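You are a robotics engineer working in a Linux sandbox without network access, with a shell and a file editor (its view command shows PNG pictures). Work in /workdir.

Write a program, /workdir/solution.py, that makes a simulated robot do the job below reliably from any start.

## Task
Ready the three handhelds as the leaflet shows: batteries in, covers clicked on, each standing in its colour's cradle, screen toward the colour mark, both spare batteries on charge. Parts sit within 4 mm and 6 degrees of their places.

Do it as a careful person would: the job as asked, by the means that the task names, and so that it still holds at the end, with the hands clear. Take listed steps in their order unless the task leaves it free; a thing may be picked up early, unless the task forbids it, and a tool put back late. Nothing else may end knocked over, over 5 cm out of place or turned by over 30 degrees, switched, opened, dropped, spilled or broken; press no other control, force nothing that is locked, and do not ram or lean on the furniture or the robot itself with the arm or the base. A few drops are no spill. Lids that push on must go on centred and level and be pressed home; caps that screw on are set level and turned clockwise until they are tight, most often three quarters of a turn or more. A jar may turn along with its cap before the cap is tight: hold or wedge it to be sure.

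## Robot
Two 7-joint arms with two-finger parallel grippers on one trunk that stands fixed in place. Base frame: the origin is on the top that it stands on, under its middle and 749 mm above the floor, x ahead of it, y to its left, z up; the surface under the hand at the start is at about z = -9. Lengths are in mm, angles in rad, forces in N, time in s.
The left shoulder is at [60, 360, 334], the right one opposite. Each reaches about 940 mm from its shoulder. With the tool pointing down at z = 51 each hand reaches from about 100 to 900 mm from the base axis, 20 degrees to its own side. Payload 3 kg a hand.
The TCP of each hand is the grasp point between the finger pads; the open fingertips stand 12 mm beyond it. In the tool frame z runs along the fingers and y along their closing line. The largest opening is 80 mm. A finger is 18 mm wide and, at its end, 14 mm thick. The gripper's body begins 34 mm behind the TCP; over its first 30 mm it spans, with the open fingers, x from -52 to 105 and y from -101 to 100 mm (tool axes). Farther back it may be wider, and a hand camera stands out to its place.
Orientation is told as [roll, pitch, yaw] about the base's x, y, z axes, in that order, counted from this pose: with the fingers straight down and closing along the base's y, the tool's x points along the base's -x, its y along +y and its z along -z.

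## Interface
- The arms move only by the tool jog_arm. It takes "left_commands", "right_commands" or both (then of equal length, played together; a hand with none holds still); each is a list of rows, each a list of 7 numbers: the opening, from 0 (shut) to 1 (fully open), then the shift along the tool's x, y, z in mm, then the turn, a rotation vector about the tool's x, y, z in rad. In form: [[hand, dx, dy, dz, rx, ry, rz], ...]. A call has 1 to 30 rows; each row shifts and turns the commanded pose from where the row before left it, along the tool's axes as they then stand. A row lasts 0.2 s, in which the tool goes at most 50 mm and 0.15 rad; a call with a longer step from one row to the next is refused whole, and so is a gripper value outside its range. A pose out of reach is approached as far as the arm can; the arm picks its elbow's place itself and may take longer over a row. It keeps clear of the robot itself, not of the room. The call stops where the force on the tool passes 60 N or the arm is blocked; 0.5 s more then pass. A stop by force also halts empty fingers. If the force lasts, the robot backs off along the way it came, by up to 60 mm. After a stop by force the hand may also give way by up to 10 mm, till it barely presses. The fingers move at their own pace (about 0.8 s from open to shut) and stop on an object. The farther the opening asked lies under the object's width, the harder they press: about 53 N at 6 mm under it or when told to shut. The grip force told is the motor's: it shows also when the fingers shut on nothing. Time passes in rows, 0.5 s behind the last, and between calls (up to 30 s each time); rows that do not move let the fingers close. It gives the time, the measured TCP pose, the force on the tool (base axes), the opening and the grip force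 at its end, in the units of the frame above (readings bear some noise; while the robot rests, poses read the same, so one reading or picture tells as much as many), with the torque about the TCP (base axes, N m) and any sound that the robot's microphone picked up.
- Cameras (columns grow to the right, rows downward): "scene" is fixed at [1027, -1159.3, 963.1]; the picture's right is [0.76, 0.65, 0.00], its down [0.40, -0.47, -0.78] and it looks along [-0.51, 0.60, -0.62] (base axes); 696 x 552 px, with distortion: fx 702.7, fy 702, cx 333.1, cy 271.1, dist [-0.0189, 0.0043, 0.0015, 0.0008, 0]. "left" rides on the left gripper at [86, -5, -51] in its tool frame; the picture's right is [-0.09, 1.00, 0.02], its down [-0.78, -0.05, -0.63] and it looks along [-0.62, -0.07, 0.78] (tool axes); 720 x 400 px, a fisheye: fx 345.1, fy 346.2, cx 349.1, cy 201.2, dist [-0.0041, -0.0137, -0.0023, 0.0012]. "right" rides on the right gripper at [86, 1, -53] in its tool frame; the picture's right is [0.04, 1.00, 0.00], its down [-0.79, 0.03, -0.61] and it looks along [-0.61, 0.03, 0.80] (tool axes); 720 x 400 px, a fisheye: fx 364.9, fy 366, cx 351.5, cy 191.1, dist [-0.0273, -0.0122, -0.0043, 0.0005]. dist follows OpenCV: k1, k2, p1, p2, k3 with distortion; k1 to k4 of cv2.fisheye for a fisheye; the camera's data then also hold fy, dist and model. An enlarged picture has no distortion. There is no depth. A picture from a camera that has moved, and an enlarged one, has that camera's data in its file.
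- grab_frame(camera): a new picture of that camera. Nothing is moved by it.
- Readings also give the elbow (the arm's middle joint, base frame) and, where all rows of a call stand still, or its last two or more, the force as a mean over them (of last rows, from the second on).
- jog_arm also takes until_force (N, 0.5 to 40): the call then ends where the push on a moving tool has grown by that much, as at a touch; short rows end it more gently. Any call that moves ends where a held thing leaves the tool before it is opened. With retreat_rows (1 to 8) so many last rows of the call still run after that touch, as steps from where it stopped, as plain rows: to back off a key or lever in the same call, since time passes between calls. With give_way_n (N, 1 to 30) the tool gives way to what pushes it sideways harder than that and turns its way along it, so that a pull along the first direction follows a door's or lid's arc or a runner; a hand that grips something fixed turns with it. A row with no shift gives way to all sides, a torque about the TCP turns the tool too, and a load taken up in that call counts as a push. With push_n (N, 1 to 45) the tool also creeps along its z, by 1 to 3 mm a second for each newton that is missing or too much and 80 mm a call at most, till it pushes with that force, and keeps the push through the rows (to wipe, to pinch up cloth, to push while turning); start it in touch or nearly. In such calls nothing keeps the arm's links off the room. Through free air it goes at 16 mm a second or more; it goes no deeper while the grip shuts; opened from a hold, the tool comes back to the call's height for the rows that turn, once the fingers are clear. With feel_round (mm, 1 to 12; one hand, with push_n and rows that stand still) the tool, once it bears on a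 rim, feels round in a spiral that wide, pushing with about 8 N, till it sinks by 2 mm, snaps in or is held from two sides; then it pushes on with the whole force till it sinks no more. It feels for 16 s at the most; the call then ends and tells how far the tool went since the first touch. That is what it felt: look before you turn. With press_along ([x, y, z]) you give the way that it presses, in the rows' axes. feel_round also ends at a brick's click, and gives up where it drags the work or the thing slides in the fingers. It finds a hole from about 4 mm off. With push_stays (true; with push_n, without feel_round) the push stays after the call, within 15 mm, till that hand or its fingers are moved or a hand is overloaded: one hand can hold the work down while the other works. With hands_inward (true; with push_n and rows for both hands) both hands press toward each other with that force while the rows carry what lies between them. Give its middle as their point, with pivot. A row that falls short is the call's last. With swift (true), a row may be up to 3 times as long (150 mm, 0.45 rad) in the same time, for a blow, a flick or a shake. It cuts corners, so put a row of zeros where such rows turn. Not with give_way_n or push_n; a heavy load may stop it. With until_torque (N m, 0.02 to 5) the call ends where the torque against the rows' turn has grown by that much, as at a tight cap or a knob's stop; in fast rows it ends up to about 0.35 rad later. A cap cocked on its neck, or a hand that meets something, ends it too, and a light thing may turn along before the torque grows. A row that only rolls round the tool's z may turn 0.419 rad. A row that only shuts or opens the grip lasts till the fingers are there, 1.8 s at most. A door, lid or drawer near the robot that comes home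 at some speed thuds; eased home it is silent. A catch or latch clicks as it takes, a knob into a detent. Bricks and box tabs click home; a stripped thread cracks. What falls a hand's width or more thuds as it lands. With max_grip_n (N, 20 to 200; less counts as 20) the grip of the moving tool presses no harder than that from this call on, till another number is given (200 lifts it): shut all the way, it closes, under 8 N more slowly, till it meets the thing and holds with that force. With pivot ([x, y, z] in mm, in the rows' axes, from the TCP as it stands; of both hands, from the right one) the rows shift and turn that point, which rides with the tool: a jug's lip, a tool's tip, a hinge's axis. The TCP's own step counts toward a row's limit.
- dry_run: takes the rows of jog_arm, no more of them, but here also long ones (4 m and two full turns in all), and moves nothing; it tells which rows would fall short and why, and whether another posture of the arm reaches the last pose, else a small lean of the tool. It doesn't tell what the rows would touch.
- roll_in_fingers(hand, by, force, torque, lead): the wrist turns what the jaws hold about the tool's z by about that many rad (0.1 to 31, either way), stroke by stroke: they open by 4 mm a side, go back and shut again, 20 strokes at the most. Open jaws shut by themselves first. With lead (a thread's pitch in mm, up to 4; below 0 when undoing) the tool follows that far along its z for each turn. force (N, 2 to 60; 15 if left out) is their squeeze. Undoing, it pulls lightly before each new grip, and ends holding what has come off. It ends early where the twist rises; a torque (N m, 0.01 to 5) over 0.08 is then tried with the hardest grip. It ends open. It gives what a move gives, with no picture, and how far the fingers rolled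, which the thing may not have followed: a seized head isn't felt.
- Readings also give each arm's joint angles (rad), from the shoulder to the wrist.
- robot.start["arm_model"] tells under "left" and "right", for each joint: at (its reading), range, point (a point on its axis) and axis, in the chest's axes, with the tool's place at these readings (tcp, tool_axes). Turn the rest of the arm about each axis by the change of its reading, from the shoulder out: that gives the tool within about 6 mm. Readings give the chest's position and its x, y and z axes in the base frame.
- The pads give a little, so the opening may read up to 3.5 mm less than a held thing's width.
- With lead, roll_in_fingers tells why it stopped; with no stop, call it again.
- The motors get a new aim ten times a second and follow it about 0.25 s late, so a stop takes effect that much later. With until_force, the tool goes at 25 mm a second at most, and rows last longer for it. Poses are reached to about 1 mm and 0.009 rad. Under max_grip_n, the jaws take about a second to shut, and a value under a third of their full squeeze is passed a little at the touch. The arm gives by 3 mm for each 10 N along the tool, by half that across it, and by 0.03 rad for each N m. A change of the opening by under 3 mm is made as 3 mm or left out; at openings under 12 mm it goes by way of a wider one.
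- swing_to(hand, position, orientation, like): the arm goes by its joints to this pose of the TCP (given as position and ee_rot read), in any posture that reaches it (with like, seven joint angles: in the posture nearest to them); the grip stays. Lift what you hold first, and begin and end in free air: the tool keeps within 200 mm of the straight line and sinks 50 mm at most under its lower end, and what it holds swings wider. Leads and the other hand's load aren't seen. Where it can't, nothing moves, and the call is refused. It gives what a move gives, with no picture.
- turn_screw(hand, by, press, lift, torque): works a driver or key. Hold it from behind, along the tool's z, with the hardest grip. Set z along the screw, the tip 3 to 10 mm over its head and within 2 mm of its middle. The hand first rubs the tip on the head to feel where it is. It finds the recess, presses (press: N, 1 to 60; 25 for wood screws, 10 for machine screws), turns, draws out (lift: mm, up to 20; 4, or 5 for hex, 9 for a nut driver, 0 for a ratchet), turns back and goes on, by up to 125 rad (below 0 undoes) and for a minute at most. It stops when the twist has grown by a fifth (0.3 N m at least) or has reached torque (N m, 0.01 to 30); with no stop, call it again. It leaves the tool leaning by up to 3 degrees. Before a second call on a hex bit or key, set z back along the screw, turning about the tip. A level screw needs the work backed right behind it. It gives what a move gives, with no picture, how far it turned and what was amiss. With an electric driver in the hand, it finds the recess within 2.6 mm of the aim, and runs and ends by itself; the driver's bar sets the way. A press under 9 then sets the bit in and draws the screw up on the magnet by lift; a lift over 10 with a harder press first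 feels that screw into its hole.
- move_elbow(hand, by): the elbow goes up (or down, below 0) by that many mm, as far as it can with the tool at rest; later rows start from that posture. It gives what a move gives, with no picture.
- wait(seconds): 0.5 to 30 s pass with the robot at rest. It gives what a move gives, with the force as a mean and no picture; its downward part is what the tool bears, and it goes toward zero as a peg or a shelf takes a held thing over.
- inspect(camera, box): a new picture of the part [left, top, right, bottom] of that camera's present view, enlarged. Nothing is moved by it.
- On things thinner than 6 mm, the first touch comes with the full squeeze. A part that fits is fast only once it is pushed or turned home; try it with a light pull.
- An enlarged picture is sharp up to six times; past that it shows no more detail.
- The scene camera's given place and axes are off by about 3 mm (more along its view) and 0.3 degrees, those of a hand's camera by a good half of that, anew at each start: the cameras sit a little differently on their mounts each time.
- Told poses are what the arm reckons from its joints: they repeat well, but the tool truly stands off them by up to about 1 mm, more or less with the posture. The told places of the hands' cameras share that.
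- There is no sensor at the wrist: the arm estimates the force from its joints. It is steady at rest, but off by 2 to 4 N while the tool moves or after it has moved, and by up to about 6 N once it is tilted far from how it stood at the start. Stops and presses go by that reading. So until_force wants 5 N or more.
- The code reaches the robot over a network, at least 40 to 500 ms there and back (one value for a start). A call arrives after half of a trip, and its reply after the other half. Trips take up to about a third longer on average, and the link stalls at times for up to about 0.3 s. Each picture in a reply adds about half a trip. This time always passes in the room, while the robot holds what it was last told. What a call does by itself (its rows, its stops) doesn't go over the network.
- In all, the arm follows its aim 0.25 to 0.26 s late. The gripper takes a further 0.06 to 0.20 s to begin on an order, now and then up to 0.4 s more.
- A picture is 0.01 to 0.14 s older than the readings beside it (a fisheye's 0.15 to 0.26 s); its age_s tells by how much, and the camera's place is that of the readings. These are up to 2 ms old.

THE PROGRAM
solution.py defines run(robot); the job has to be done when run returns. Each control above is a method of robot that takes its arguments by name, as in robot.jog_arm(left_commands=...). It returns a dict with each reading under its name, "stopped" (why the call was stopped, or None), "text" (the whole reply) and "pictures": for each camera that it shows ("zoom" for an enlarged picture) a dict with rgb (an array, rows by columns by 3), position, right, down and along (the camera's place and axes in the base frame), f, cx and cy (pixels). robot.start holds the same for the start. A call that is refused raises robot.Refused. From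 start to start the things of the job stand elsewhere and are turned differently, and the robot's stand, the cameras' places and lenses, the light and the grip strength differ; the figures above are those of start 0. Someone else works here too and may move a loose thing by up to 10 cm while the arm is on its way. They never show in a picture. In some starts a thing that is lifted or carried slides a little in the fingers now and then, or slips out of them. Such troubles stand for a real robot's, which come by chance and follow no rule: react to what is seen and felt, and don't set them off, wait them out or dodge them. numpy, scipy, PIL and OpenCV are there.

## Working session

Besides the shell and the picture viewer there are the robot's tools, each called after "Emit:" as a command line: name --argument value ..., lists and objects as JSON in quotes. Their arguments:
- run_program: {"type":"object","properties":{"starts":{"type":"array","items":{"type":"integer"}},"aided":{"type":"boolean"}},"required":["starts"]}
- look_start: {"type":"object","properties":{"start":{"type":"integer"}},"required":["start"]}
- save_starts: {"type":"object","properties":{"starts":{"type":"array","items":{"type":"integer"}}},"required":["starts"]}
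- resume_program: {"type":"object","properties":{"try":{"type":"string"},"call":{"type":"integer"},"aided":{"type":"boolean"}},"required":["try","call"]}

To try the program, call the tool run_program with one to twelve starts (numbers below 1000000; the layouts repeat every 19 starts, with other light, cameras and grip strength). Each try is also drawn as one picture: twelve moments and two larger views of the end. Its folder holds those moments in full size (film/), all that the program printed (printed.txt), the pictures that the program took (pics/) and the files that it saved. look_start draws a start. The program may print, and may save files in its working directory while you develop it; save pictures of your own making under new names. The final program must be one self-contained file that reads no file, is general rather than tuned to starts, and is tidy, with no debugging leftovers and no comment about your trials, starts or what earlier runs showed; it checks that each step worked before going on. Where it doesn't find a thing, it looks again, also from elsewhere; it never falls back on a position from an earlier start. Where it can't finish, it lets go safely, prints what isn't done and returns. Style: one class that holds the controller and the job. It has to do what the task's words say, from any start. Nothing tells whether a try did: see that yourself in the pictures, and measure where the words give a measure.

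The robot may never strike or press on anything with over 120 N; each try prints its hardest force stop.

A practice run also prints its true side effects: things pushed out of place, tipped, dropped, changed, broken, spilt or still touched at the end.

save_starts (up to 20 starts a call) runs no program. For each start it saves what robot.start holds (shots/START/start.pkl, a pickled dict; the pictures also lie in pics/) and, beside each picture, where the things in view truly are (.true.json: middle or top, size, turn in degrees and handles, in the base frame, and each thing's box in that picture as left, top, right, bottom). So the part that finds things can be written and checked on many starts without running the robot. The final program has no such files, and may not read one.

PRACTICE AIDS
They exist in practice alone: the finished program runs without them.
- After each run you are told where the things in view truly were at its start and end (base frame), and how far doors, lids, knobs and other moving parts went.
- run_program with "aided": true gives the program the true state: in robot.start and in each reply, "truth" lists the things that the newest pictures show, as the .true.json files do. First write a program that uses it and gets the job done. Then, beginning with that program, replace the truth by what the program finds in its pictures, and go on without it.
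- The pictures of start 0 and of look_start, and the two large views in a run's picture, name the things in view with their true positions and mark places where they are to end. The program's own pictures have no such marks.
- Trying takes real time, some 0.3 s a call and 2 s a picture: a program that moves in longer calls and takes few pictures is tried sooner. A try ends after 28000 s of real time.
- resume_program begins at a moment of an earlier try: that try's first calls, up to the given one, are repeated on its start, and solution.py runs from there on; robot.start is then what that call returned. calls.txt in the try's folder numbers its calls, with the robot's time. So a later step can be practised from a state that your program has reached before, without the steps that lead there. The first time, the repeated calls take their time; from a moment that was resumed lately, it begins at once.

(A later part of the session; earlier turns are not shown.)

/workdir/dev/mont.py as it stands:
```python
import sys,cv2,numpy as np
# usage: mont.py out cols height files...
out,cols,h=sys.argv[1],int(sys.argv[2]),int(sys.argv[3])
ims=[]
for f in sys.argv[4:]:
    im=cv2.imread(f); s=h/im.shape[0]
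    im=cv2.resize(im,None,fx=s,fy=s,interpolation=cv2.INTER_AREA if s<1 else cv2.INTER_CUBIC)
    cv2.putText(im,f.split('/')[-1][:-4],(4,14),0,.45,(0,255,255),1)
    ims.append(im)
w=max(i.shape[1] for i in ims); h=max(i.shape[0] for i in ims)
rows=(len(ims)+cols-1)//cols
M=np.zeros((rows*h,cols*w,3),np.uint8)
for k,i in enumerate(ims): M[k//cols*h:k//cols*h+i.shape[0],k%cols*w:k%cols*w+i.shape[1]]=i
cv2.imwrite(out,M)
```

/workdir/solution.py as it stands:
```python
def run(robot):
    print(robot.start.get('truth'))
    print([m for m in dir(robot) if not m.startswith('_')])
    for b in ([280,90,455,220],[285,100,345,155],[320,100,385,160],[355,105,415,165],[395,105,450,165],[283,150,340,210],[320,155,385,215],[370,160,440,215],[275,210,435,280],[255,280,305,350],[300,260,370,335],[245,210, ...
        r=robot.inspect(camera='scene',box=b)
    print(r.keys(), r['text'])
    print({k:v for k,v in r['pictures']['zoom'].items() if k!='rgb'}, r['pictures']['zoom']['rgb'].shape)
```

View /workdir/dev/a.png

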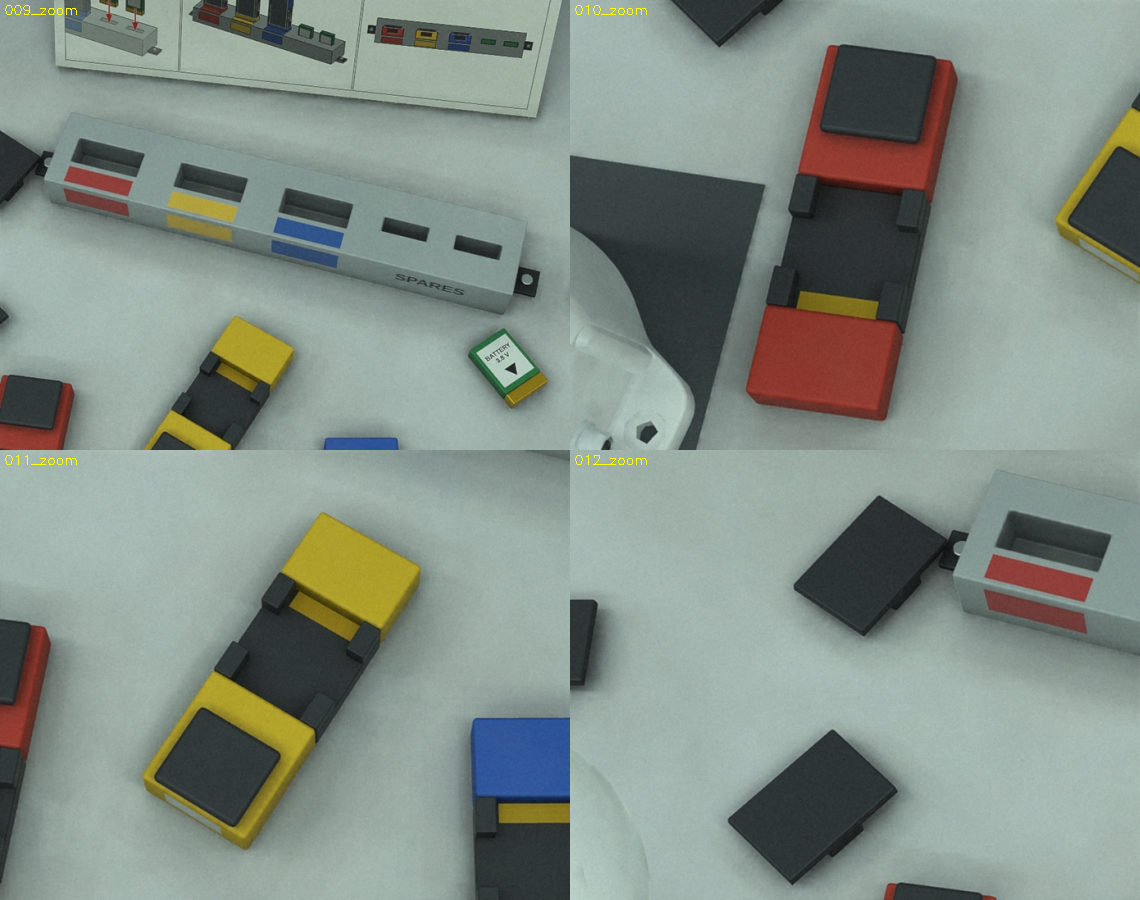

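View /workdir/runs/003_start16/film.png

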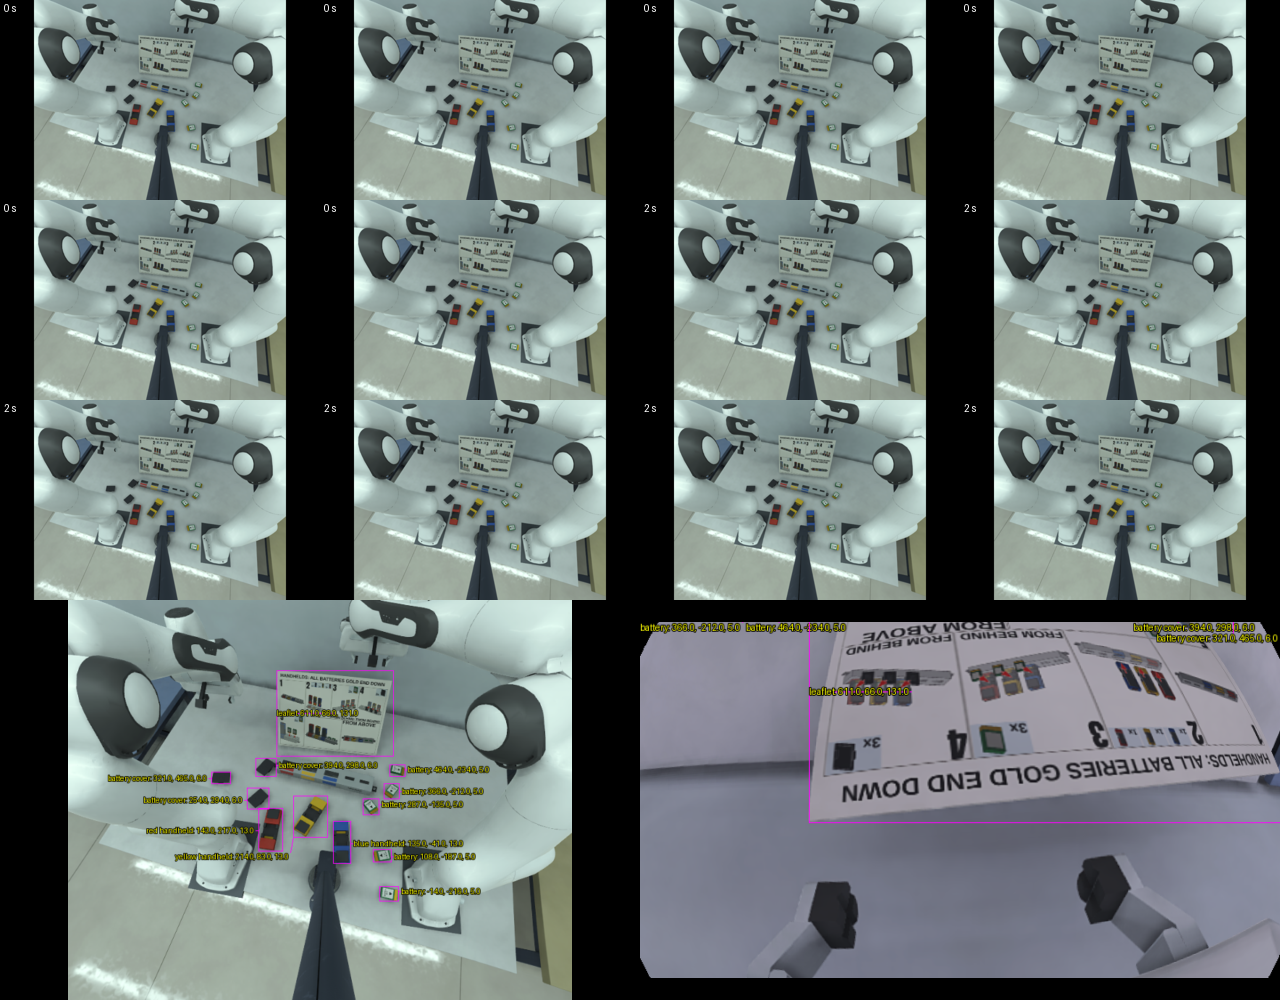

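```bash
cd /workdir; cat > dev/xlib.py <<'E'
import numpy as np, cv2, time, pickle
from scipy.spatial.transform import Rotation as Rot
R0=np.diag([-1.,1,-1])
def rpy2R(r): return Rot.from_euler('xyz',r).as_matrix()@R0
def R2rpy(R): return Rot.from_matrix(R@R0).as_euler('xyz')
def Rz(a): return Rot.from_rotvec([0,0,a]).as_matrix()
def Ry(a): return Rot.from_rotvec([0,a,0]).as_matrix()
def Rx(a): return Rot.from_rotvec([a,0,0]).as_matrix()
def project(c,P):
    P=np.atleast_2d(P)-np.array(c['position'])
    x,y,z=P@np.array(c['right']),P@np.array(c['down']),P@np.array(c['along'])
    m=c.get('model'); 
    if m=='fisheye':
        r=np.hypot(x,y)+1e-12; t=np.arctan2(r,z); k=c['dist']
        td=t*(1+k[0]*t**2+k[1]*t**4+k[2]*t**6+k[3]*t**8); a,b=x/r*td,y/r*td
    else:
        a,b=x/z,y/z
        if 'dist' in c and c['dist'] is not None:
            k=c['dist']; r2=a*a+b*b; g=1+k[0]*r2+k[1]*r2**2+k[4]*r2**3
            a,b=a*g+2*k[2]*a*b+k[3]*(r2+2*a*a), b*g+k[2]*(r2+2*b*b)+2*k[3]*a*b
    return np.stack([c['f']*a+c['cx'],c.get('fy',c['f'])*b+c['cy']],1)
class X:
    def __init__(s,robot):
        s.r=robot; s.st=dict(robot.start); s.g={h:min(1,s.st[h+'_opening']/80) for h in('left','right')}
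    def up(s,r):
        s.st.update(r); return r
    def pose(s,h): return np.array(s.st[h+'_position']),rpy2R(s.st[h+'_ee_rot'])
    def rows(s,h,p,R,step=45,ang=.14):
        p0,Ra=s.pose(h); p=np.array(p,float)
        if R is None: R=Ra
        w=Rot.from_matrix(Ra.T@R).as_rotvec()
        n=int(max(1,np.ceil(np.linalg.norm(p-p0)/step),np.ceil(np.linalg.norm(w)/ang)))
        out=[]
        for i in range(n):
            Ri=Ra@Rot.from_rotvec(w*i/n).as_matrix()
            out.append([s.g[h]]+[float(v) for v in Ri.T@(p-p0)/n]+[float(v) for v in w/n])
        return out
    def go(s,h,p,R=None,step=45,ang=.14,**kw):
        rows=s.rows(h,p,R,step,ang)
        for i in range(0,len(rows),30):
            r=s.up(s.r.jog_arm(**{h+'_commands':rows[i:i+30]},**kw))
            if r['stopped']: print('STOP',r['stopped']); break
        return r
    def grip(s,h,mm,**kw):
        s.g[h]=mm/80
        return s.up(s.r.jog_arm(**{h+'_commands':[[s.g[h],0,0,0,0,0,0]]},**kw))
    def zoom(s,cam,P,rad):
        c=s.r.grab_frame(camera=cam)['pictures'][cam] if cam!='scene' else s.r.start['pictures']['scene']
        u=project(c,P)[0]; w=rad*c['f']/np.linalg.norm(np.array(P)-c['position'])
        H,W=c['rgb'].shape[:2]
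        return s.r.inspect(camera=cam,box=[int(max(0,u[0]-w)),int(max(0,u[1]-w)),int(min(W,u[0]+w)),int(min(H,u[1]+w))])
E
cat dev/xlib.py - > solution.py <<'E'
def run(robot):
    x=X(robot)
    for h in ('left','right'):
        p,R=x.pose(h); r=x.zoom('scene',p+[0,0,60],140)
    t=time.time()
    r=x.go('right',[450,-450,200],R0); print(time.time()-t, r['text'], list(r.keys()), list(r['pictures'].keys()))
    t=time.time()
    r=robot.dry_run(right_commands=[[1,300,0,0,0,0,0],[1,0,0,150,0,0,0],[1,0,0,0,0,0,3.0]]); print(time.time()-t, r)
    r=robot.dry_run(right_commands=[[1,30,0,0,0,0,0]]); print(r)
    t=time.time()
    r=x.up(robot.swing_to(hand='right',position=[500,-600,250],orientation=[0,0,0.7])); print(time.time()-t, r['text'])
    p,R=x.pose('right'); r=x.zoom('scene',p+[0,0,60],140)
    r=x.go('right',[500,-600,250],Rz(-0.85)@R0); print(r['text'])
    p,R=x.pose('right'); r=x.zoom('scene',p+[0,0,60],140)
    t=time.time()
    r=x.grip('right',0); print(time.time()-t, r['text'])
    t=time.time()
    r=robot.inspect(camera='right',box=[250,200,450,400]); print(time.time()-t, r['text'],{k:v for k,v in r['pictures']['zoom'].items() if k!='rgb'}, r['pictures']['zoom']['rgb'].shape)
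    t=time.time()
    r=robot.inspect(camera='right',box=[500,0,720,100]); print(time.time()-t, r['text'],{k:v for k,v in r['pictures']['zoom'].items() if k!='rgb'}, r['pictures']['zoom']['rgb'].shape)
    t=time.time()
    r=robot.grab_frame(camera='right'); print(time.time()-t, r['text'],{k:v for k,v in r['pictures']['right'].items() if k!='rgb'})
E
python3 - <<'E'
import pickle,numpy as np,sys
sys.path.insert(0,'/workdir/dev')
from xlib import *
np.set_printoptions(precision=2,suppress=True,linewidth=200)
for i in range(19):
    d=pickle.load(open(f'/workdir/shots/{i}/start.pkl','rb'))
    s=''
    for h in ('left','right'):
        c=d['pictures'][h]; R=rpy2R(d[h+'_ee_rot']); p=np.array(d[h+'_position'])
        s+=f" {R.T@(c['position']-p)} {R.T@c['along']} {c['f']} {c['model']} |"
    print(i,s,d['pictures']['scene']['f'],d['arm_model']['left']['point'][0],d['chest position'])
E
```

```text
0  [ 85.11  -4.53 -50.7 ] [-0.62 -0.07  0.78] 345.1 fisheye | [ 85.6   0.6 -53.4] [-0.61  0.03  0.8 ] 364.9 fisheye | 702.7 [60.0, 360.0, 0.0] [-0.2, -0.0, 333.8]
1  [ 90.56   5.02 -51.51] [-0.58  0.05  0.81] 364.9 fisheye | [ 93.1  -3.4 -54.3] [-0.56  0.03  0.83] 372.5 fisheye | 724.0 [60.0, 360.0, 0.0] [0.0, 0.1, 334.1]
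2  [ 83.9   0.5 -53.7] [-0.57 -0.07  0.82] 341.9 fisheye | [ 85.    2.2 -51.6] [-0.62  0.07  0.78] 343.6 fisheye | 644.8 [60.0, 360.0, 0.0] [0.2, -0.0, 333.9]
3  [ 92.8   0.5 -53.2] [-0.51  0.05  0.86] 370.8 fisheye | [ 87.1   4.6 -54.5] [-0.5  -0.04  0.87] 333.1 fisheye | 620.3 [60.0, 360.0, 0.0] [-0.1, -0.1, 334.0]
4  [ 84.8  -3.1 -48.1] [-0.55  0.06  0.83] 345.5 fisheye | [ 90.4  -5.6 -48.8] [-0.6   0.03  0.8 ] 368.6 fisheye | 588.6 [60.0, 360.0, 0.0] [-0.0, 0.1, 334.1]
5  [ 89.    4.6 -52.2] [-0.61  0.02  0.79] 364.2 fisheye | [ 88.    -1.78 -54.9 ] [-0.62 -0.01  0.79] 371.9 fisheye | 569.1 [60.0, 360.0, 0.0] [0.1, -0.1, 334.0]
6  [ 89.9    4.71 -52.  ] [-0.54 -0.04  0.84] 337.1 fisheye | [ 84.49  -5.37 -49.7 ] [-0.56 -0.01  0.83] 339.2 fisheye | 574.9 [60.0, 360.0, 0.0] [-0.1, -0.0, 334.1]
7  [ 87.09  -2.96 -50.58] [-0.62 -0.02  0.78] 347.3 fisheye | [ 87.7  -3.  -54.3] [-0.63 -0.03  0.78] 328.6 fisheye | 511.1 [60.0, 360.0, 0.0] [-0.1, -0.1, 334.0]
8  [ 86.21   5.03 -51.79] [-0.55  0.    0.83] 352.8 fisheye | [ 90.6    1.3  -50.82] [-0.55 -0.05  0.83] 344.1 fisheye | 587.9 [60.0, 360.0, 0.0] [0.1, 0.0, 333.9]
9  [ 83.49  -5.07 -50.78] [-0.63  0.05  0.77] 350.5 fisheye | [ 85.9  -4.8 -50. ] [-0.51 -0.01  0.86] 342.3 fisheye | 577.2 [60.0, 360.0, 0.0] [-0.1, 0.2, 333.9]
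10  [ 84.    0.4 -50.4] [-0.58 -0.02  0.81] 339.7 fisheye | [ 87.    4.5 -50.1] [-0.56 -0.01  0.83] 363.7 fisheye | 544.5 [60.0, 360.0, 0.0] [0.0, 0.0, 333.9]
11  [ 79.8   4.8 -48.1] [-0.62 -0.04  0.78] 348.5 fisheye | [ 83.7   2.  -49.9] [-0.56 -0.03  0.83] 357.2 fisheye | 537.2 [60.0, 360.0, 0.0] [0.2, -0.1, 334.0]
12  [ 81.8  -4.8 -47.6] [-0.62  0.03  0.78] 353.8 fisheye | [ 86.9  -1.7 -49.4] [-0.61  0.06  0.79] 373.4 fisheye | 539.7 [60.0, 360.0, 0.0] [0.0, 0.1, 334.2]
13  [ 92.6  -1.1 -53.1] [-0.55  0.02  0.84] 363.4 fisheye | [ 82.1   4.4 -49.6] [-0.61 -0.04  0.79] 346.6 fisheye | 565.8 [60.0, 360.0, 0.0] [0.0, -0.1, 334.1]
14  [ 84.21  -2.93 -52.7 ] [-0.55 -0.    0.84] 378.2 fisheye | [ 85.29   3.27 -48.5 ] [-0.59 -0.02  0.81] 339.6 fisheye | 615.7 [60.0, 360.0, 0.0] [-0.1, 0.1, 334.1]
15  [ 83.6   -1.83 -47.8 ] [-0.59  0.    0.81] 345.1 fisheye | [ 89.4  -2.1 -51.7] [-0.51 -0.02  0.86] 369.2 fisheye | 491.2 [60.0, 360.0, 0.0] [-0.0, -0.0, 333.9]
16  [ 86.3   3.  -50.2] [-0.5   0.    0.86] 352.4 fisheye | [ 85.5  -5.8 -54.7] [-0.62  0.04  0.78] 358.2 fisheye | 349.1 [60.0, 360.0, 0.0] [0.0, 0.2, 334.2]
17  [ 87.9   4.3 -52.9] [-0.49  0.03  0.87] 340.2 fisheye | [ 87.9  -1.8 -53.9] [-0.55  0.06  0.83] 328.0 fisheye | 544.3 [60.0, 360.0, 0.0] [-0.0, -0.1, 334.1]
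18  [ 93.1  -0.1 -53.6] [-0.63 -0.04  0.78] 388.8 fisheye | [ 82.   -3.1 -50.4] [-0.5  -0.06  0.86] 373.0 fisheye | 479.4 [60.0, 360.0, 0.0] [-0.1, 0.1, 333.8]
```

Emit:
run_program --starts '[0]'

```text
start 0: the program ran to its end; ended at 10 s after 13 calls; force stops 0; side effects: none; picture: runs/004_start0/film.png
truly, at the start (base frame, mm): red handheld middle [411.0, -348.0, 6.0], turned -58.0 degrees; battery middle [388.0, -506.0, -2.0], turned 132.0 degrees; yellow handheld middle [236.0, -224.0, 6.0], turned -26.0 degrees; battery middle [640.0, -433.0, -2.0], turned -71.0 degrees; blue handheld middle [268.0, -464.0, 6.0], turned -114.0 degrees; battery middle [596.0, -549.0, -2.0], turned 39.0 degrees; battery middle [123.0, 83.0, -2.0], turned 132.0 degrees; battery middle [485.0, -533.0, -2.0], turned -34.0 degrees; battery cover middle [493.0, -624.0, -2.0], turned 21.0 degrees; battery cover middle [209.0, -92.0, -2.0], turned -60.0 degrees; battery cover middle [130.0, -210.0, -2.0], turned 148.0 degrees; leaflet middle [544.0, 58.0, 129.0], turned -34.0 degrees
truly, at the end (base frame, mm): red handheld middle [411.0, -348.0, 6.0], turned -58.0 degrees; battery middle [388.0, -506.0, -2.0], turned 132.0 degrees; yellow handheld middle [236.0, -224.0, 6.0], turned -26.0 degrees; battery middle [640.0, -433.0, -2.0], turned -71.0 degrees; blue handheld middle [268.0, -464.0, 6.0], turned -114.0 degrees; battery middle [596.0, -549.0, -2.0], turned 39.0 degrees; battery middle [123.0, 83.0, -2.0], turned 132.0 degrees; battery middle [485.0, -533.0, -2.0], turned -34.0 degrees; battery cover middle [493.0, -624.0, -2.0], turned 21.0 degrees; battery cover middle [209.0, -92.0, -2.0], turned -60.0 degrees; leaflet middle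 [544.0, 58.0, 129.0], turned -34.0 degrees
5.1]
left_ee_rot: [0.0, 0.0, 0.002]
left_force: [0.1, 0.3, 1.2]
left_moment: [0.01, 0.05, 0.05]
left_opening: 80.1
left_finger_force: 0.1
left_joint angles: [0.585, 0.36, 0.021, 1.73, -0.009, 1.052, 0.609]
left_elbow: [215.9, 255.1, 601.0]
right_position: [500.1, -599.7, 249.6]
right_ee_rot: [-0.002, 0.002, -0.848]
right_force: [-0.4, 1.0, 2.3]
right_moment: [-0.11, 0.0, 0.13]
right_opening: 80.1
right_finger_force: 0.1
right_joint angles: [-0.37, -0.03, -0.129, 2.334, -0.007, 0.84, 0.354]
right_elbow: [123.9, -395.8, 651.9]
right joints allow a turn about the tool's z of: [1.571, -3.84]
chest position: [-0.2, -0.0, 333.8]
chest axes: [[1.0, 0.0, 0.0], [0.0, 1.0, 0.0], [0.0, 0.0, 1.0]]
0.803762674331665 clock: 9.1
left_position: [596.0, -8.9, 275.1]
left_ee_rot: [0.0, 0.0, 0.002]
left_force: [0.1, 0.3, 1.1]
left_mean force: [0.15, 0.28, 1.13]
left_moment: [0.01, 0.04, 0.05]
left_opening: 80.1
left_finger_force: 0.0
left_joint angles: [0.585, 0.36, 0.021, 1.73, -0.009, 1.052, 0.609]
left_elbow: [215.9, 255.1, 601.0]
right_position: [500.2, -599.6, 250.6]
right_ee_rot: [-0.002, 0.001, -0.845]
right_force: [-1.1, 1.0, 1.5]
right_mean force: [-0.8, 0.93, 1.92]
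right_moment: [-0.13, -0.06, 0.14]
right_opening: 0.0
right_finger_force: 36.4
right_joint angles: [-0.37, -0.031, -0.129, 2.332, -0.007, 0.843, 0.353]
right_elbow: [123.0, -396.0, 651.8]
right joints allow a turn about the tool's z of: [1.571, -3.84]
chest position: [-0.2, -0.0, 333.8]
chest axes: [[1.0, 0.0, 0.0], [0.0, 1.0, 0.0], [0.0, 0.0, 1.0]]
0.8169269561767578 3.03 times; it has an f, cx and cy of its own {'position': array([ 444.5, -535.1,  303.9]), 'right': array([ 0.7183,  0.6957, -0.0023]), 'down': array([ 0.555 , -0.571 ,  0.6048]), 'along': array([ 0.4195, -0.4357, -0.7964]), 'f': 1106.8, 'cx': 365.8, 'cy': -26.8, 'age_s': 0.242} (720, 720, 3)
0.8636493682861328 1.05 times; it has an f, cx and cy of its own {'position': array([ 444.5, -535.1,  303.9]), 'right': array([ 0.7183,  0.6957, -0.0023]), 'down': array([ 0.5551, -0.571 ,  0.6048]), 'along': array([ 0.4195, -0.4357, -0.7964]), 'f': 384.5, 'cx': -104.8, 'cy': 824.5, 'age_s': 0.245} (720, 720, 3)
0.8105080127716064 taken {'position': array([ 444.5, -535.1,  303.9]), 'right': array([ 0.7183,  0.6957, -0.0023]), 'down': array([ 0.5551, -0.571 ,  0.6048]), 'along': array([ 0.4195, -0.4357, -0.7964]), 'f': 364.9, 'cx': 351.5, 'cy': 191.1, 'fy': 366.0, 'dist': array([-0.0273, -0.0122, -0.0043,  0.0005]), 'model': 'fisheye', 'age_s': 0.238}
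```

```bash
cd /workdir; grep -v -e '^left_' -e '^chest' runs/004_start0/printed.txt | head -34 | cut -c1-1500; ls runs/004_start0/pics/*.png; python3 dev/mont.py dev/a.png 3 480 $(ls runs/004_start0/pics/*zoom*.png)
```

```text
0.7161698341369629 clock: 1.7
right_position: [450.3, -450.3, 199.8]
right_ee_rot: [0.0, 0.005, 0.002]
right_force: [-0.2, -1.3, 0.7]
right_moment: [0.01, 0.09, 0.13]
right_opening: 80.1
right_finger_force: 0.0
right_joint angles: [-0.147, -0.216, -0.086, 2.698, -0.031, 0.663, -0.206]
right_elbow: [70.8, -369.1, 659.9]
right joints allow a turn about the tool's z of: [2.443, -4.189]
0.31188416481018066 {'stopped': None, 'text': 'right hand would fall short: row 1, 2, 3 (row 1: joint 2, 4 at its end (1 is at the shoulder); short by 137.0 mm and 0.0 rad; no clear posture reaches the last pose from here)', 'right hand would fall short': 'row 1, 2, 3 (row 1: joint 2, 4 at its end (1 is at the shoulder); short by 137.0 mm and 0.0 rad; no clear posture reaches the last pose from here)', 'pictures': {}}
{'stopped': None, 'text': 'every row is in reach', 'every row is in reach': '', 'pictures': {}}
1.1466996669769287 clock: 4.1
right_position: [499.8, -600.5, 250.1]
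right_ee_rot: [0.002, 0.002, 0.698]
right_force: [-1.0, -0.5, 1.4]
right_moment: [-0.11, -0.04, -0.02]
right_opening: 80.1
right_finger_force: 0.0
right_joint angles: [-0.356, -0.031, -0.145, 2.334, -0.007, 0.841, -1.192]
right_elbow: [123.1, -395.9, 651.9]
clock: 7.3
right_position: [500.1, -599.7, 249.6]
right_ee_rot: [-0.002, 0.002, -0.848]
right_force: [-0.4, 1.0, 2.3]
right_moment: [-0.11, 0.0, 0.13]
right_opening: 80.1
right_finger_force: 0.1
right_joint angles: [-0.37, -0.03, -0.129, 2.334, -0.007, 0.84, 0.354]
right_elbow: [123.9, -395.8, 651.9]
right joints allow a turn about the tool's z of: [1.571, -3.84]
0.803762674331665 clock: 9.1
right_position: [500.2, -599.6, 250.6]
right_ee_rot: [-0.002, 0.001, -0.845]
runs/004_start0/pics/000_left.png
runs/004_start0/pics/000_right.png
runs/004_start0/pics/000_scene.png
runs/004_start0/pics/001_zoom.png
runs/004_start0/pics/002_zoom.png
runs/004_start0/pics/007_zoom.png
runs/004_start0/pics/010_zoom.png
runs/004_start0/pics/012_zoom.png
runs/004_start0/pics/013_zoom.png
runs/004_start0/pics/014_right.png
```

View /workdir/dev/a.png

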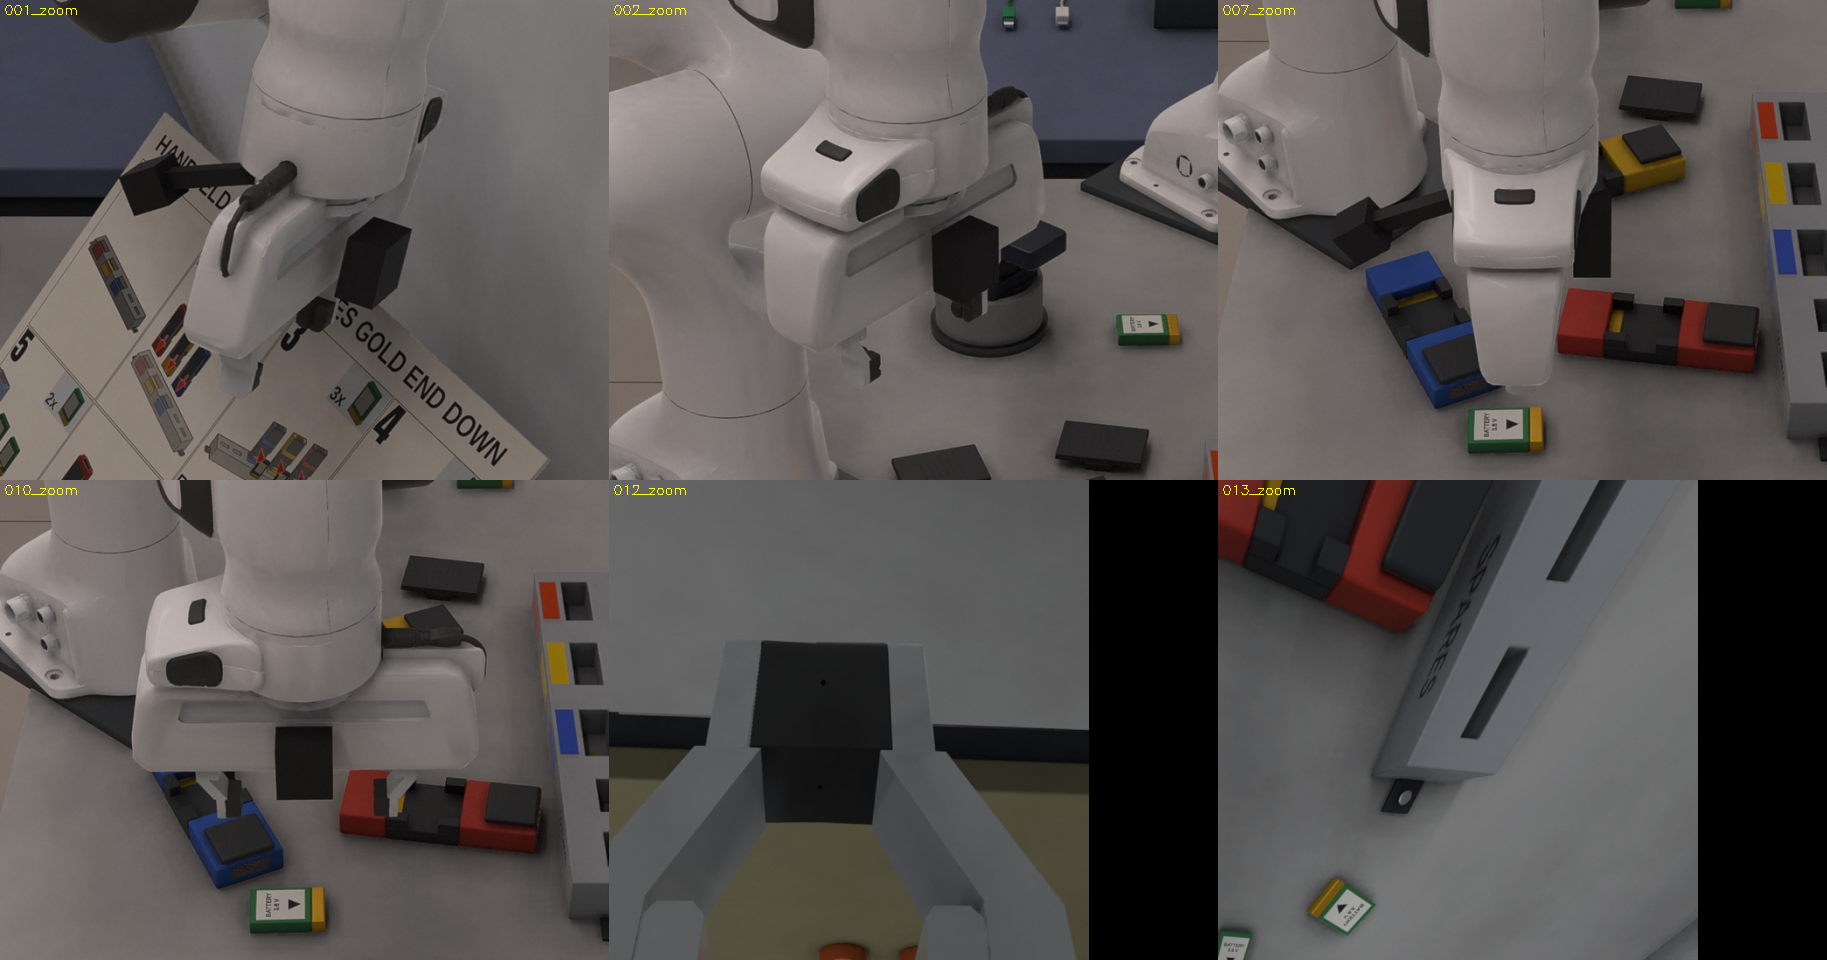

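Emit:
save_starts --starts '[19,20,21,22,23,24,25,26,27,28,29,30,31,32,33,34,35,36,37,38]'

```text
shots/19: start.pkl, pics/000_scene.true.json, pics/000_right.true.json, pics/000_left.true.json
shots/20: start.pkl, pics/000_scene.true.json, pics/000_right.true.json, pics/000_left.true.json
shots/21: start.pkl, pics/000_scene.true.json, pics/000_right.true.json, pics/000_left.true.json
shots/22: start.pkl, pics/000_scene.true.json, pics/000_right.true.json, pics/000_left.true.json
shots/23: start.pkl, pics/000_scene.true.json, pics/000_right.true.json, pics/000_left.true.json
shots/24: start.pkl, pics/000_scene.true.json, pics/000_right.true.json, pics/000_left.true.json
shots/25: start.pkl, pics/000_scene.true.json, pics/000_right.true.json, pics/000_left.true.json
shots/26: start.pkl, pics/000_scene.true.json, pics/000_right.true.json, pics/000_left.true.json
shots/27: start.pkl, pics/000_scene.true.json, pics/000_right.true.json, pics/000_left.true.json
shots/28: start.pkl, pics/000_scene.true.json, pics/000_right.true.json, pics/000_left.true.json
shots/29: start.pkl, pics/000_scene.true.json, pics/000_right.true.json, pics/000_left.true.json
shots/30: start.pkl, pics/000_scene.true.json, pics/000_right.true.json, pics/000_left.true.json
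shots/31: start.pkl, pics/000_scene.true.json, pics/000_right.true.json, pics/000_left.true.json
shots/32: start.pkl, pics/000_scene.true.json, pics/000_right.true.json, pics/000_left.true.json
shots/33: start.pkl, pics/000_scene.true.json, pics/000_right.true.json, pics/000_left.true.json
shots/34: start.pkl, pics/000_scene.true.json, pics/000_right.true.json, pics/000_left.true.json
shots/35: start.pkl, pics/000_scene.true.json, pics/000_right.true.json, pics/000_left.true.json
shots/36: start.pkl, pics/000_scene.true.json, pics/000_right.true.json, pics/000_left.true.json
shots/37: start.pkl, pics/000_scene.true.json, pics/000_right.true.json, pics/000_left.true.json
shots/38: start.pkl, pics/000_scene.true.json, pics/000_right.true.json, pics/000_left.true.json
```

```bash
cd /workdir; cat > dev/truth.py <<'E'
import json,pickle,numpy as np
def things(i):
    th={}
    for c in ('scene','left','right'):
        for t in json.load(open(f'/workdir/shots/{i}/pics/000_{c}.true.json'))['things']:
            th[(t['name'],tuple(t['centre']))]=t
    return [t for k,t in sorted(th.items())]
def start(i): return pickle.load(open(f'/workdir/shots/{i}/start.pkl','rb'))
def show(i):
    th=things(i)
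    print(i, '; '.join(f"{t['name'].replace('battery cover','C').replace('battery','B').replace(' handheld','')} {int(t['centre'][0])},{int(t['centre'][1])},{int(t['yaw'])}"+(f" T{t['tilt']}" if t['tilt'] else '') for t in th), th[-1]['size'], th[-1]['foot_top_z'], start(i)['pictures']['scene']['position'])
E
cd dev; python3 -c "
from truth import *
for i in (0,19,38,2,21,16,35): show(i)
print({t['tilt'] for i in range(39) for t in things(i)})
print(sorted(things(i)[-1]['size'][1] for i in range(39)))
print(sorted(things(i)[-1]['foot_top_z'][0] for i in range(39)))
"
```

```text
0 B 123,83,132; B 388,-506,132; B 485,-533,-34; B 596,-549,39; B 640,-433,-71; C 130,-210,148; C 209,-92,-60; C 493,-624,21; blue 268,-464,-114; leaflet 544,58,-34; red 411,-348,-58; yellow 236,-224,-26 [57.0, 158.0, 28.0] [-9.0, 20.0] [ 1027.  -1159.3   963.1]
19 B 123,83,132; B 388,-506,132; B 485,-533,-34; B 596,-549,39; B 640,-433,-71; C 130,-210,148; C 209,-92,-60; C 493,-624,21; blue 268,-464,-114; leaflet 544,58,-34; red 411,-348,-58; yellow 236,-224,-26 [57.0, 158.0, 28.0] [-9.0, 20.0] [ 747.5 -940.9  808.2]
38 B 123,83,132; B 388,-506,132; B 485,-533,-34; B 596,-549,39; B 640,-433,-71; C 130,-210,148; C 209,-92,-60; C 493,-624,21; blue 268,-464,-114; leaflet 544,58,-34; red 411,-348,-58; yellow 236,-224,-26 [57.0, 158.0, 28.0] [-9.0, 20.0] [ 778.1 -823.   896.7]
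2 B 142,-226,30; B 147,-510,-123; B 236,-494,-117; B 237,-614,-142; B 296,302,-140; C 142,99,58; C 326,111,50; C 458,-496,167; blue 197,-46,-97; leaflet 605,-30,-96; red 218,-123,83; yellow 296,-333,-6 [57.0, 157.0, 28.0] [-3.0, 25.0] [  67.4  151.  1094.9]
21 B 142,-226,30; B 147,-510,-123; B 236,-494,-117; B 237,-614,-142; B 296,302,-140; C 142,99,58; C 326,111,50; C 458,-496,167; blue 197,-46,-97; leaflet 605,-30,-96; red 218,-123,83; yellow 296,-333,-6 [57.0, 157.0, 28.0] [-3.0, 25.0] [ -50.   -53.7 1216.4]
16 B -14,-216,-4; B 108,-187,-163; B 287,-135,-47; B 366,-212,-121; B 464,-234,-9; C 254,294,55; C 321,465,-171; C 394,298,-117; blue 135,-41,99; leaflet 611,66,-89; red 143,217,-89; yellow 214,83,67 [54.0, 149.0, 27.0] [0.0, 26.0] [-99.5   9.4 891.5]
35 B -14,-216,-4; B 108,-187,-163; B 287,-135,-47; B 366,-212,-121; B 464,-234,-9; C 254,294,55; C 321,465,-171; C 394,298,-117; blue 135,-41,99; leaflet 611,66,-89; red 143,217,-89; yellow 214,83,67 [54.0, 149.0, 27.0] [0.0, 26.0] [   1.4   20.1 1096.7]
{0}
[145.0, 145.0, 146.0, 146.0, 148.0, 148.0, 148.0, 148.0, 149.0, 149.0, 149.0, 149.0, 151.0, 151.0, 151.0, 151.0, 156.0, 156.0, 157.0, 157.0, 157.0, 157.0, 157.0, 157.0, 157.0, 157.0, 158.0, 158.0, 158.0, 160.0, 160.0, 165.0, 165.0, 166.0, 166.0, 166.0, 166.0, 168.0, 168.0]
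[-10.0, -10.0, -9.0, -9.0, -9.0, -9.0, -9.0, -8.0, -8.0, -8.0, -8.0, -8.0, -8.0, -7.0, -7.0, -6.0, -6.0, -4.0, -4.0, -4.0, -4.0, -3.0, -3.0, -3.0, -3.0, -3.0, -3.0, -2.0, -2.0, -2.0, -2.0, -2.0, -2.0, -1.0, -1.0, 0.0, 0.0, 0.0, 0.0]
```

```bash
cd /workdir; cat >> dev/xlib.py <<'E'
    def mount(s,h):
        c=s.r.start['pictures'][h]; R=rpy2R(s.r.start[h+'_ee_rot']); p=np.array(s.r.start[h+'_position'])
        return R.T@(c['position']-p), R.T@np.stack([c['right'],c['down'],c['along']],1)
    def cam(s,h):
        c=dict(s.r.start['pictures'][h]); m,M=s.mount(h); p,R=s.pose(h); A=R@M
        c.update(position=p+R@m,right=A[:,0],down=A[:,1],along=A[:,2]); return c
    def zoomh(s,h,P,rad):
        c=s.cam(h); u=project(c,P)[0]; w=rad*c['f']/np.linalg.norm(np.array(P)-c['position'])
        return s.r.inspect(camera=h,box=[int(max(0,u[0]-w)),int(max(0,u[1]-w)),int(min(720,u[0]+w)),int(min(400,u[1]+w))])
    def look(s,h,P,yaw,tilt,dist,rad):
        R=Rz(np.radians(yaw))@Ry(np.radians(tilt))@R0; m,M=s.mount(h)
        p=np.array(P)-R@M[:,2]*dist-R@m
        s.go(h,p,R); s.up(s.r.wait(seconds=0.7))
        print(np.round(p,1),s.st[h+'_position'],np.round(R2rpy(R),3),s.st[h+'_ee_rot'],s.st[h+'_joint angles'])
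        return s.zoomh(h,P,rad)
E
cat dev/xlib.py - > solution.py <<'E'
def run(robot):
    x=X(robot); h='right'
    H=[411,-348,10]
    for yaw,tilt in ((32,37),(32,-10),(-58,30),(-58,-5),(-148,0),(-148,35),(-58,30),(32,30),(110,-5)):
        x.look(h,H,yaw,tilt,230,95)
    x.go(h,[450,-500,200],Rz(.3)@R0)
    C=[493,-624,0]
    for yaw,tilt in ((21,37),(21,-20),(111,-20),(-69,-10)):
        x.look(h,C,yaw,tilt,200,50)
    B=[596,-549,0]
    for yaw,tilt in ((39,37),(39,-20),(-51,-15)):
        x.look(h,B,yaw,tilt,200,40)
    for D in ([535,-335,30],[450,-200,30],[350,-60,30]):
        for yaw,tilt in ((35,37),(35,0),(-55,10)):
            x.look(h,D,yaw,tilt,250,120)
E
```

```text
(no output)
```

Emit:
run_program --starts '[0]'

```text
start 0: the program crashed; ended at 59 s after 43 calls; force stops 0; side effects: none; picture: runs/006_start0/film.png
truly, at the start (base frame, mm): red handheld middle [411.0, -348.0, 6.0], turned -58.0 degrees; battery middle [388.0, -506.0, -2.0], turned 132.0 degrees; yellow handheld middle [236.0, -224.0, 6.0], turned -26.0 degrees; battery middle [640.0, -433.0, -2.0], turned -71.0 degrees; blue handheld middle [268.0, -464.0, 6.0], turned -114.0 degrees; battery middle [596.0, -549.0, -2.0], turned 39.0 degrees; battery middle [123.0, 83.0, -2.0], turned 132.0 degrees; battery middle [485.0, -533.0, -2.0], turned -34.0 degrees; battery cover middle [493.0, -624.0, -2.0], turned 21.0 degrees; battery cover middle [209.0, -92.0, -2.0], turned -60.0 degrees; battery cover middle [130.0, -210.0, -2.0], turned 148.0 degrees; leaflet middle [544.0, 58.0, 129.0], turned -34.0 degrees
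truly, at the end (base frame, mm): red handheld middle [411.0, -348.0, 6.0], turned -58.0 degrees; battery middle [388.0, -506.0, -2.0], turned 132.0 degrees; yellow handheld middle [236.0, -224.0, 6.0], turned -26.0 degrees; battery middle [640.0, -433.0, -2.0], turned -71.0 degrees; blue handheld middle [268.0, -464.0, 6.0], turned -114.0 degrees; battery middle [596.0, -549.0, -2.0], turned 39.0 degrees; battery middle [123.0, 83.0, -2.0], turned 132.0 degrees; battery middle [485.0, -533.0, -2.0], turned -34.0 degrees; battery cover middle [493.0, -624.0, -2.0], turned 21.0 degrees; battery cover middle [209.0, -92.0, -2.0], turned -60.0 degrees; leaflet middle [544.0, 58.0, 129.0], turned -34.0 degrees
] [ 0.    -0.087 -1.012] [0.0, -0.087, -1.016] [-0.887, -0.874, 1.454, 2.896, 1.213, 0.848, 0.468]
[ 452.9 -313.8  139.6] [453.4, -314.0, 139.2] [ 0.     0.    -2.583] [-0.002, 0.002, -2.576] [-1.318, -0.995, 1.571, 2.627, 1.264, 1.079, 1.85]
[ 381.6 -358.4  146.9] [381.4, -357.5, 146.6] [ 0.     0.611 -2.583] [0.009, 0.616, -2.581] [-0.768, -0.485, 0.92, 3.028, 1.93, 0.613, 0.99]
[ 415.  -367.2  149. ] [415.2, -367.9, 149.2] [ 0.     0.524 -1.012] [-0.004, 0.532, -1.019] [-1.016, -0.035, 0.838, 2.615, 0.496, 0.99, 0.468]
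[ 430.2 -344.   149. ] [429.8, -343.7, 149.3] [-0.     0.524  0.559] [-0.009, 0.529, 0.556] [-0.859, 0.129, 0.99, 2.475, -0.351, 1.119, -0.166]
[ 439.5 -406.5  134.4] [439.6, -406.1, 134.2] [ 0.    -0.087  1.92 ] [-0.003, -0.091, 1.923] [-0.759, -0.079, 0.648, 2.751, 0.269, 0.508, -2.276]
[ 528.1 -616.9  105.8] [529.1, -616.6, 106.1] [0.    0.646 0.367] [-0.007, 0.642, 0.366] [-0.904, 0.661, 0.607, 1.854, -0.756, 1.398, -0.274]
[ 430.3 -654.5   87.2] [430.1, -654.5, 87.5] [ 0.    -0.349  0.367] [0.007, -0.349, 0.365] [-1.868, 0.553, 0.969, 2.548, -0.518, 0.213, -0.853]
[ 523.5 -686.7   87.2] [523.4, -686.9, 87.6] [-0.    -0.349  1.937] [-0.002, -0.349, 1.939] [-1.613, 1.007, 1.08, 1.859, -0.731, 1.173, -2.143]
[ 468.3 -576.4   97.9] [486.8, -613.6, 93.9] [ 0.    -0.175 -1.204] [-0.077, -0.22, -2.26] [-1.796, 1.292, 1.426, 2.204, -1.464, 1.522, -3.641]
[ 627.2 -531.4  105.8] [487.9, -612.3, 94.2] [-0.     0.646  0.681] [-0.077, -0.22, -2.251] [-1.812, 1.452, 1.487, 2.203, -1.562, 1.663, -3.639]
Traceback (most recent call last):
  File "solution.py", line 78, in run
    x.look(h,B,yaw,tilt,200,40)
    ~~~~~~^^^^^^^^^^^^^^^^^^^^^
  File "solution.py", line 66, in look
    return s.zoomh(h,P,rad)
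           ~~~~~~~^^^^^^^^^
  File "solution.py", line 60, in zoomh
    return s.r.inspect(camera=h,box=[int(max(0,u[0]-w)),int(max(0,u[1]-w)),int(min(720,u[0]+w)),int(min(400,u[1]+w))])
           ~~~~~~~~~~~^^^^^^^^^^^^^^^^^^^^^^^^^^^^^^^^^^^^^^^^^^^^^^^^^^^^^^^^^^^^^^^^^^^^^^^^^^^^^^^^^^^^^^^^^^^^^^^^
Refused: -38 is not a number from 0 to 400
```

```bash
cd /workdir; ls runs/006_start0/pics/*zoom.png | wc -l; python3 dev/mont.py dev/a.png 4 480 $(ls runs/006_start0/pics/*zoom*.png | head -12)
```

```text
13
```

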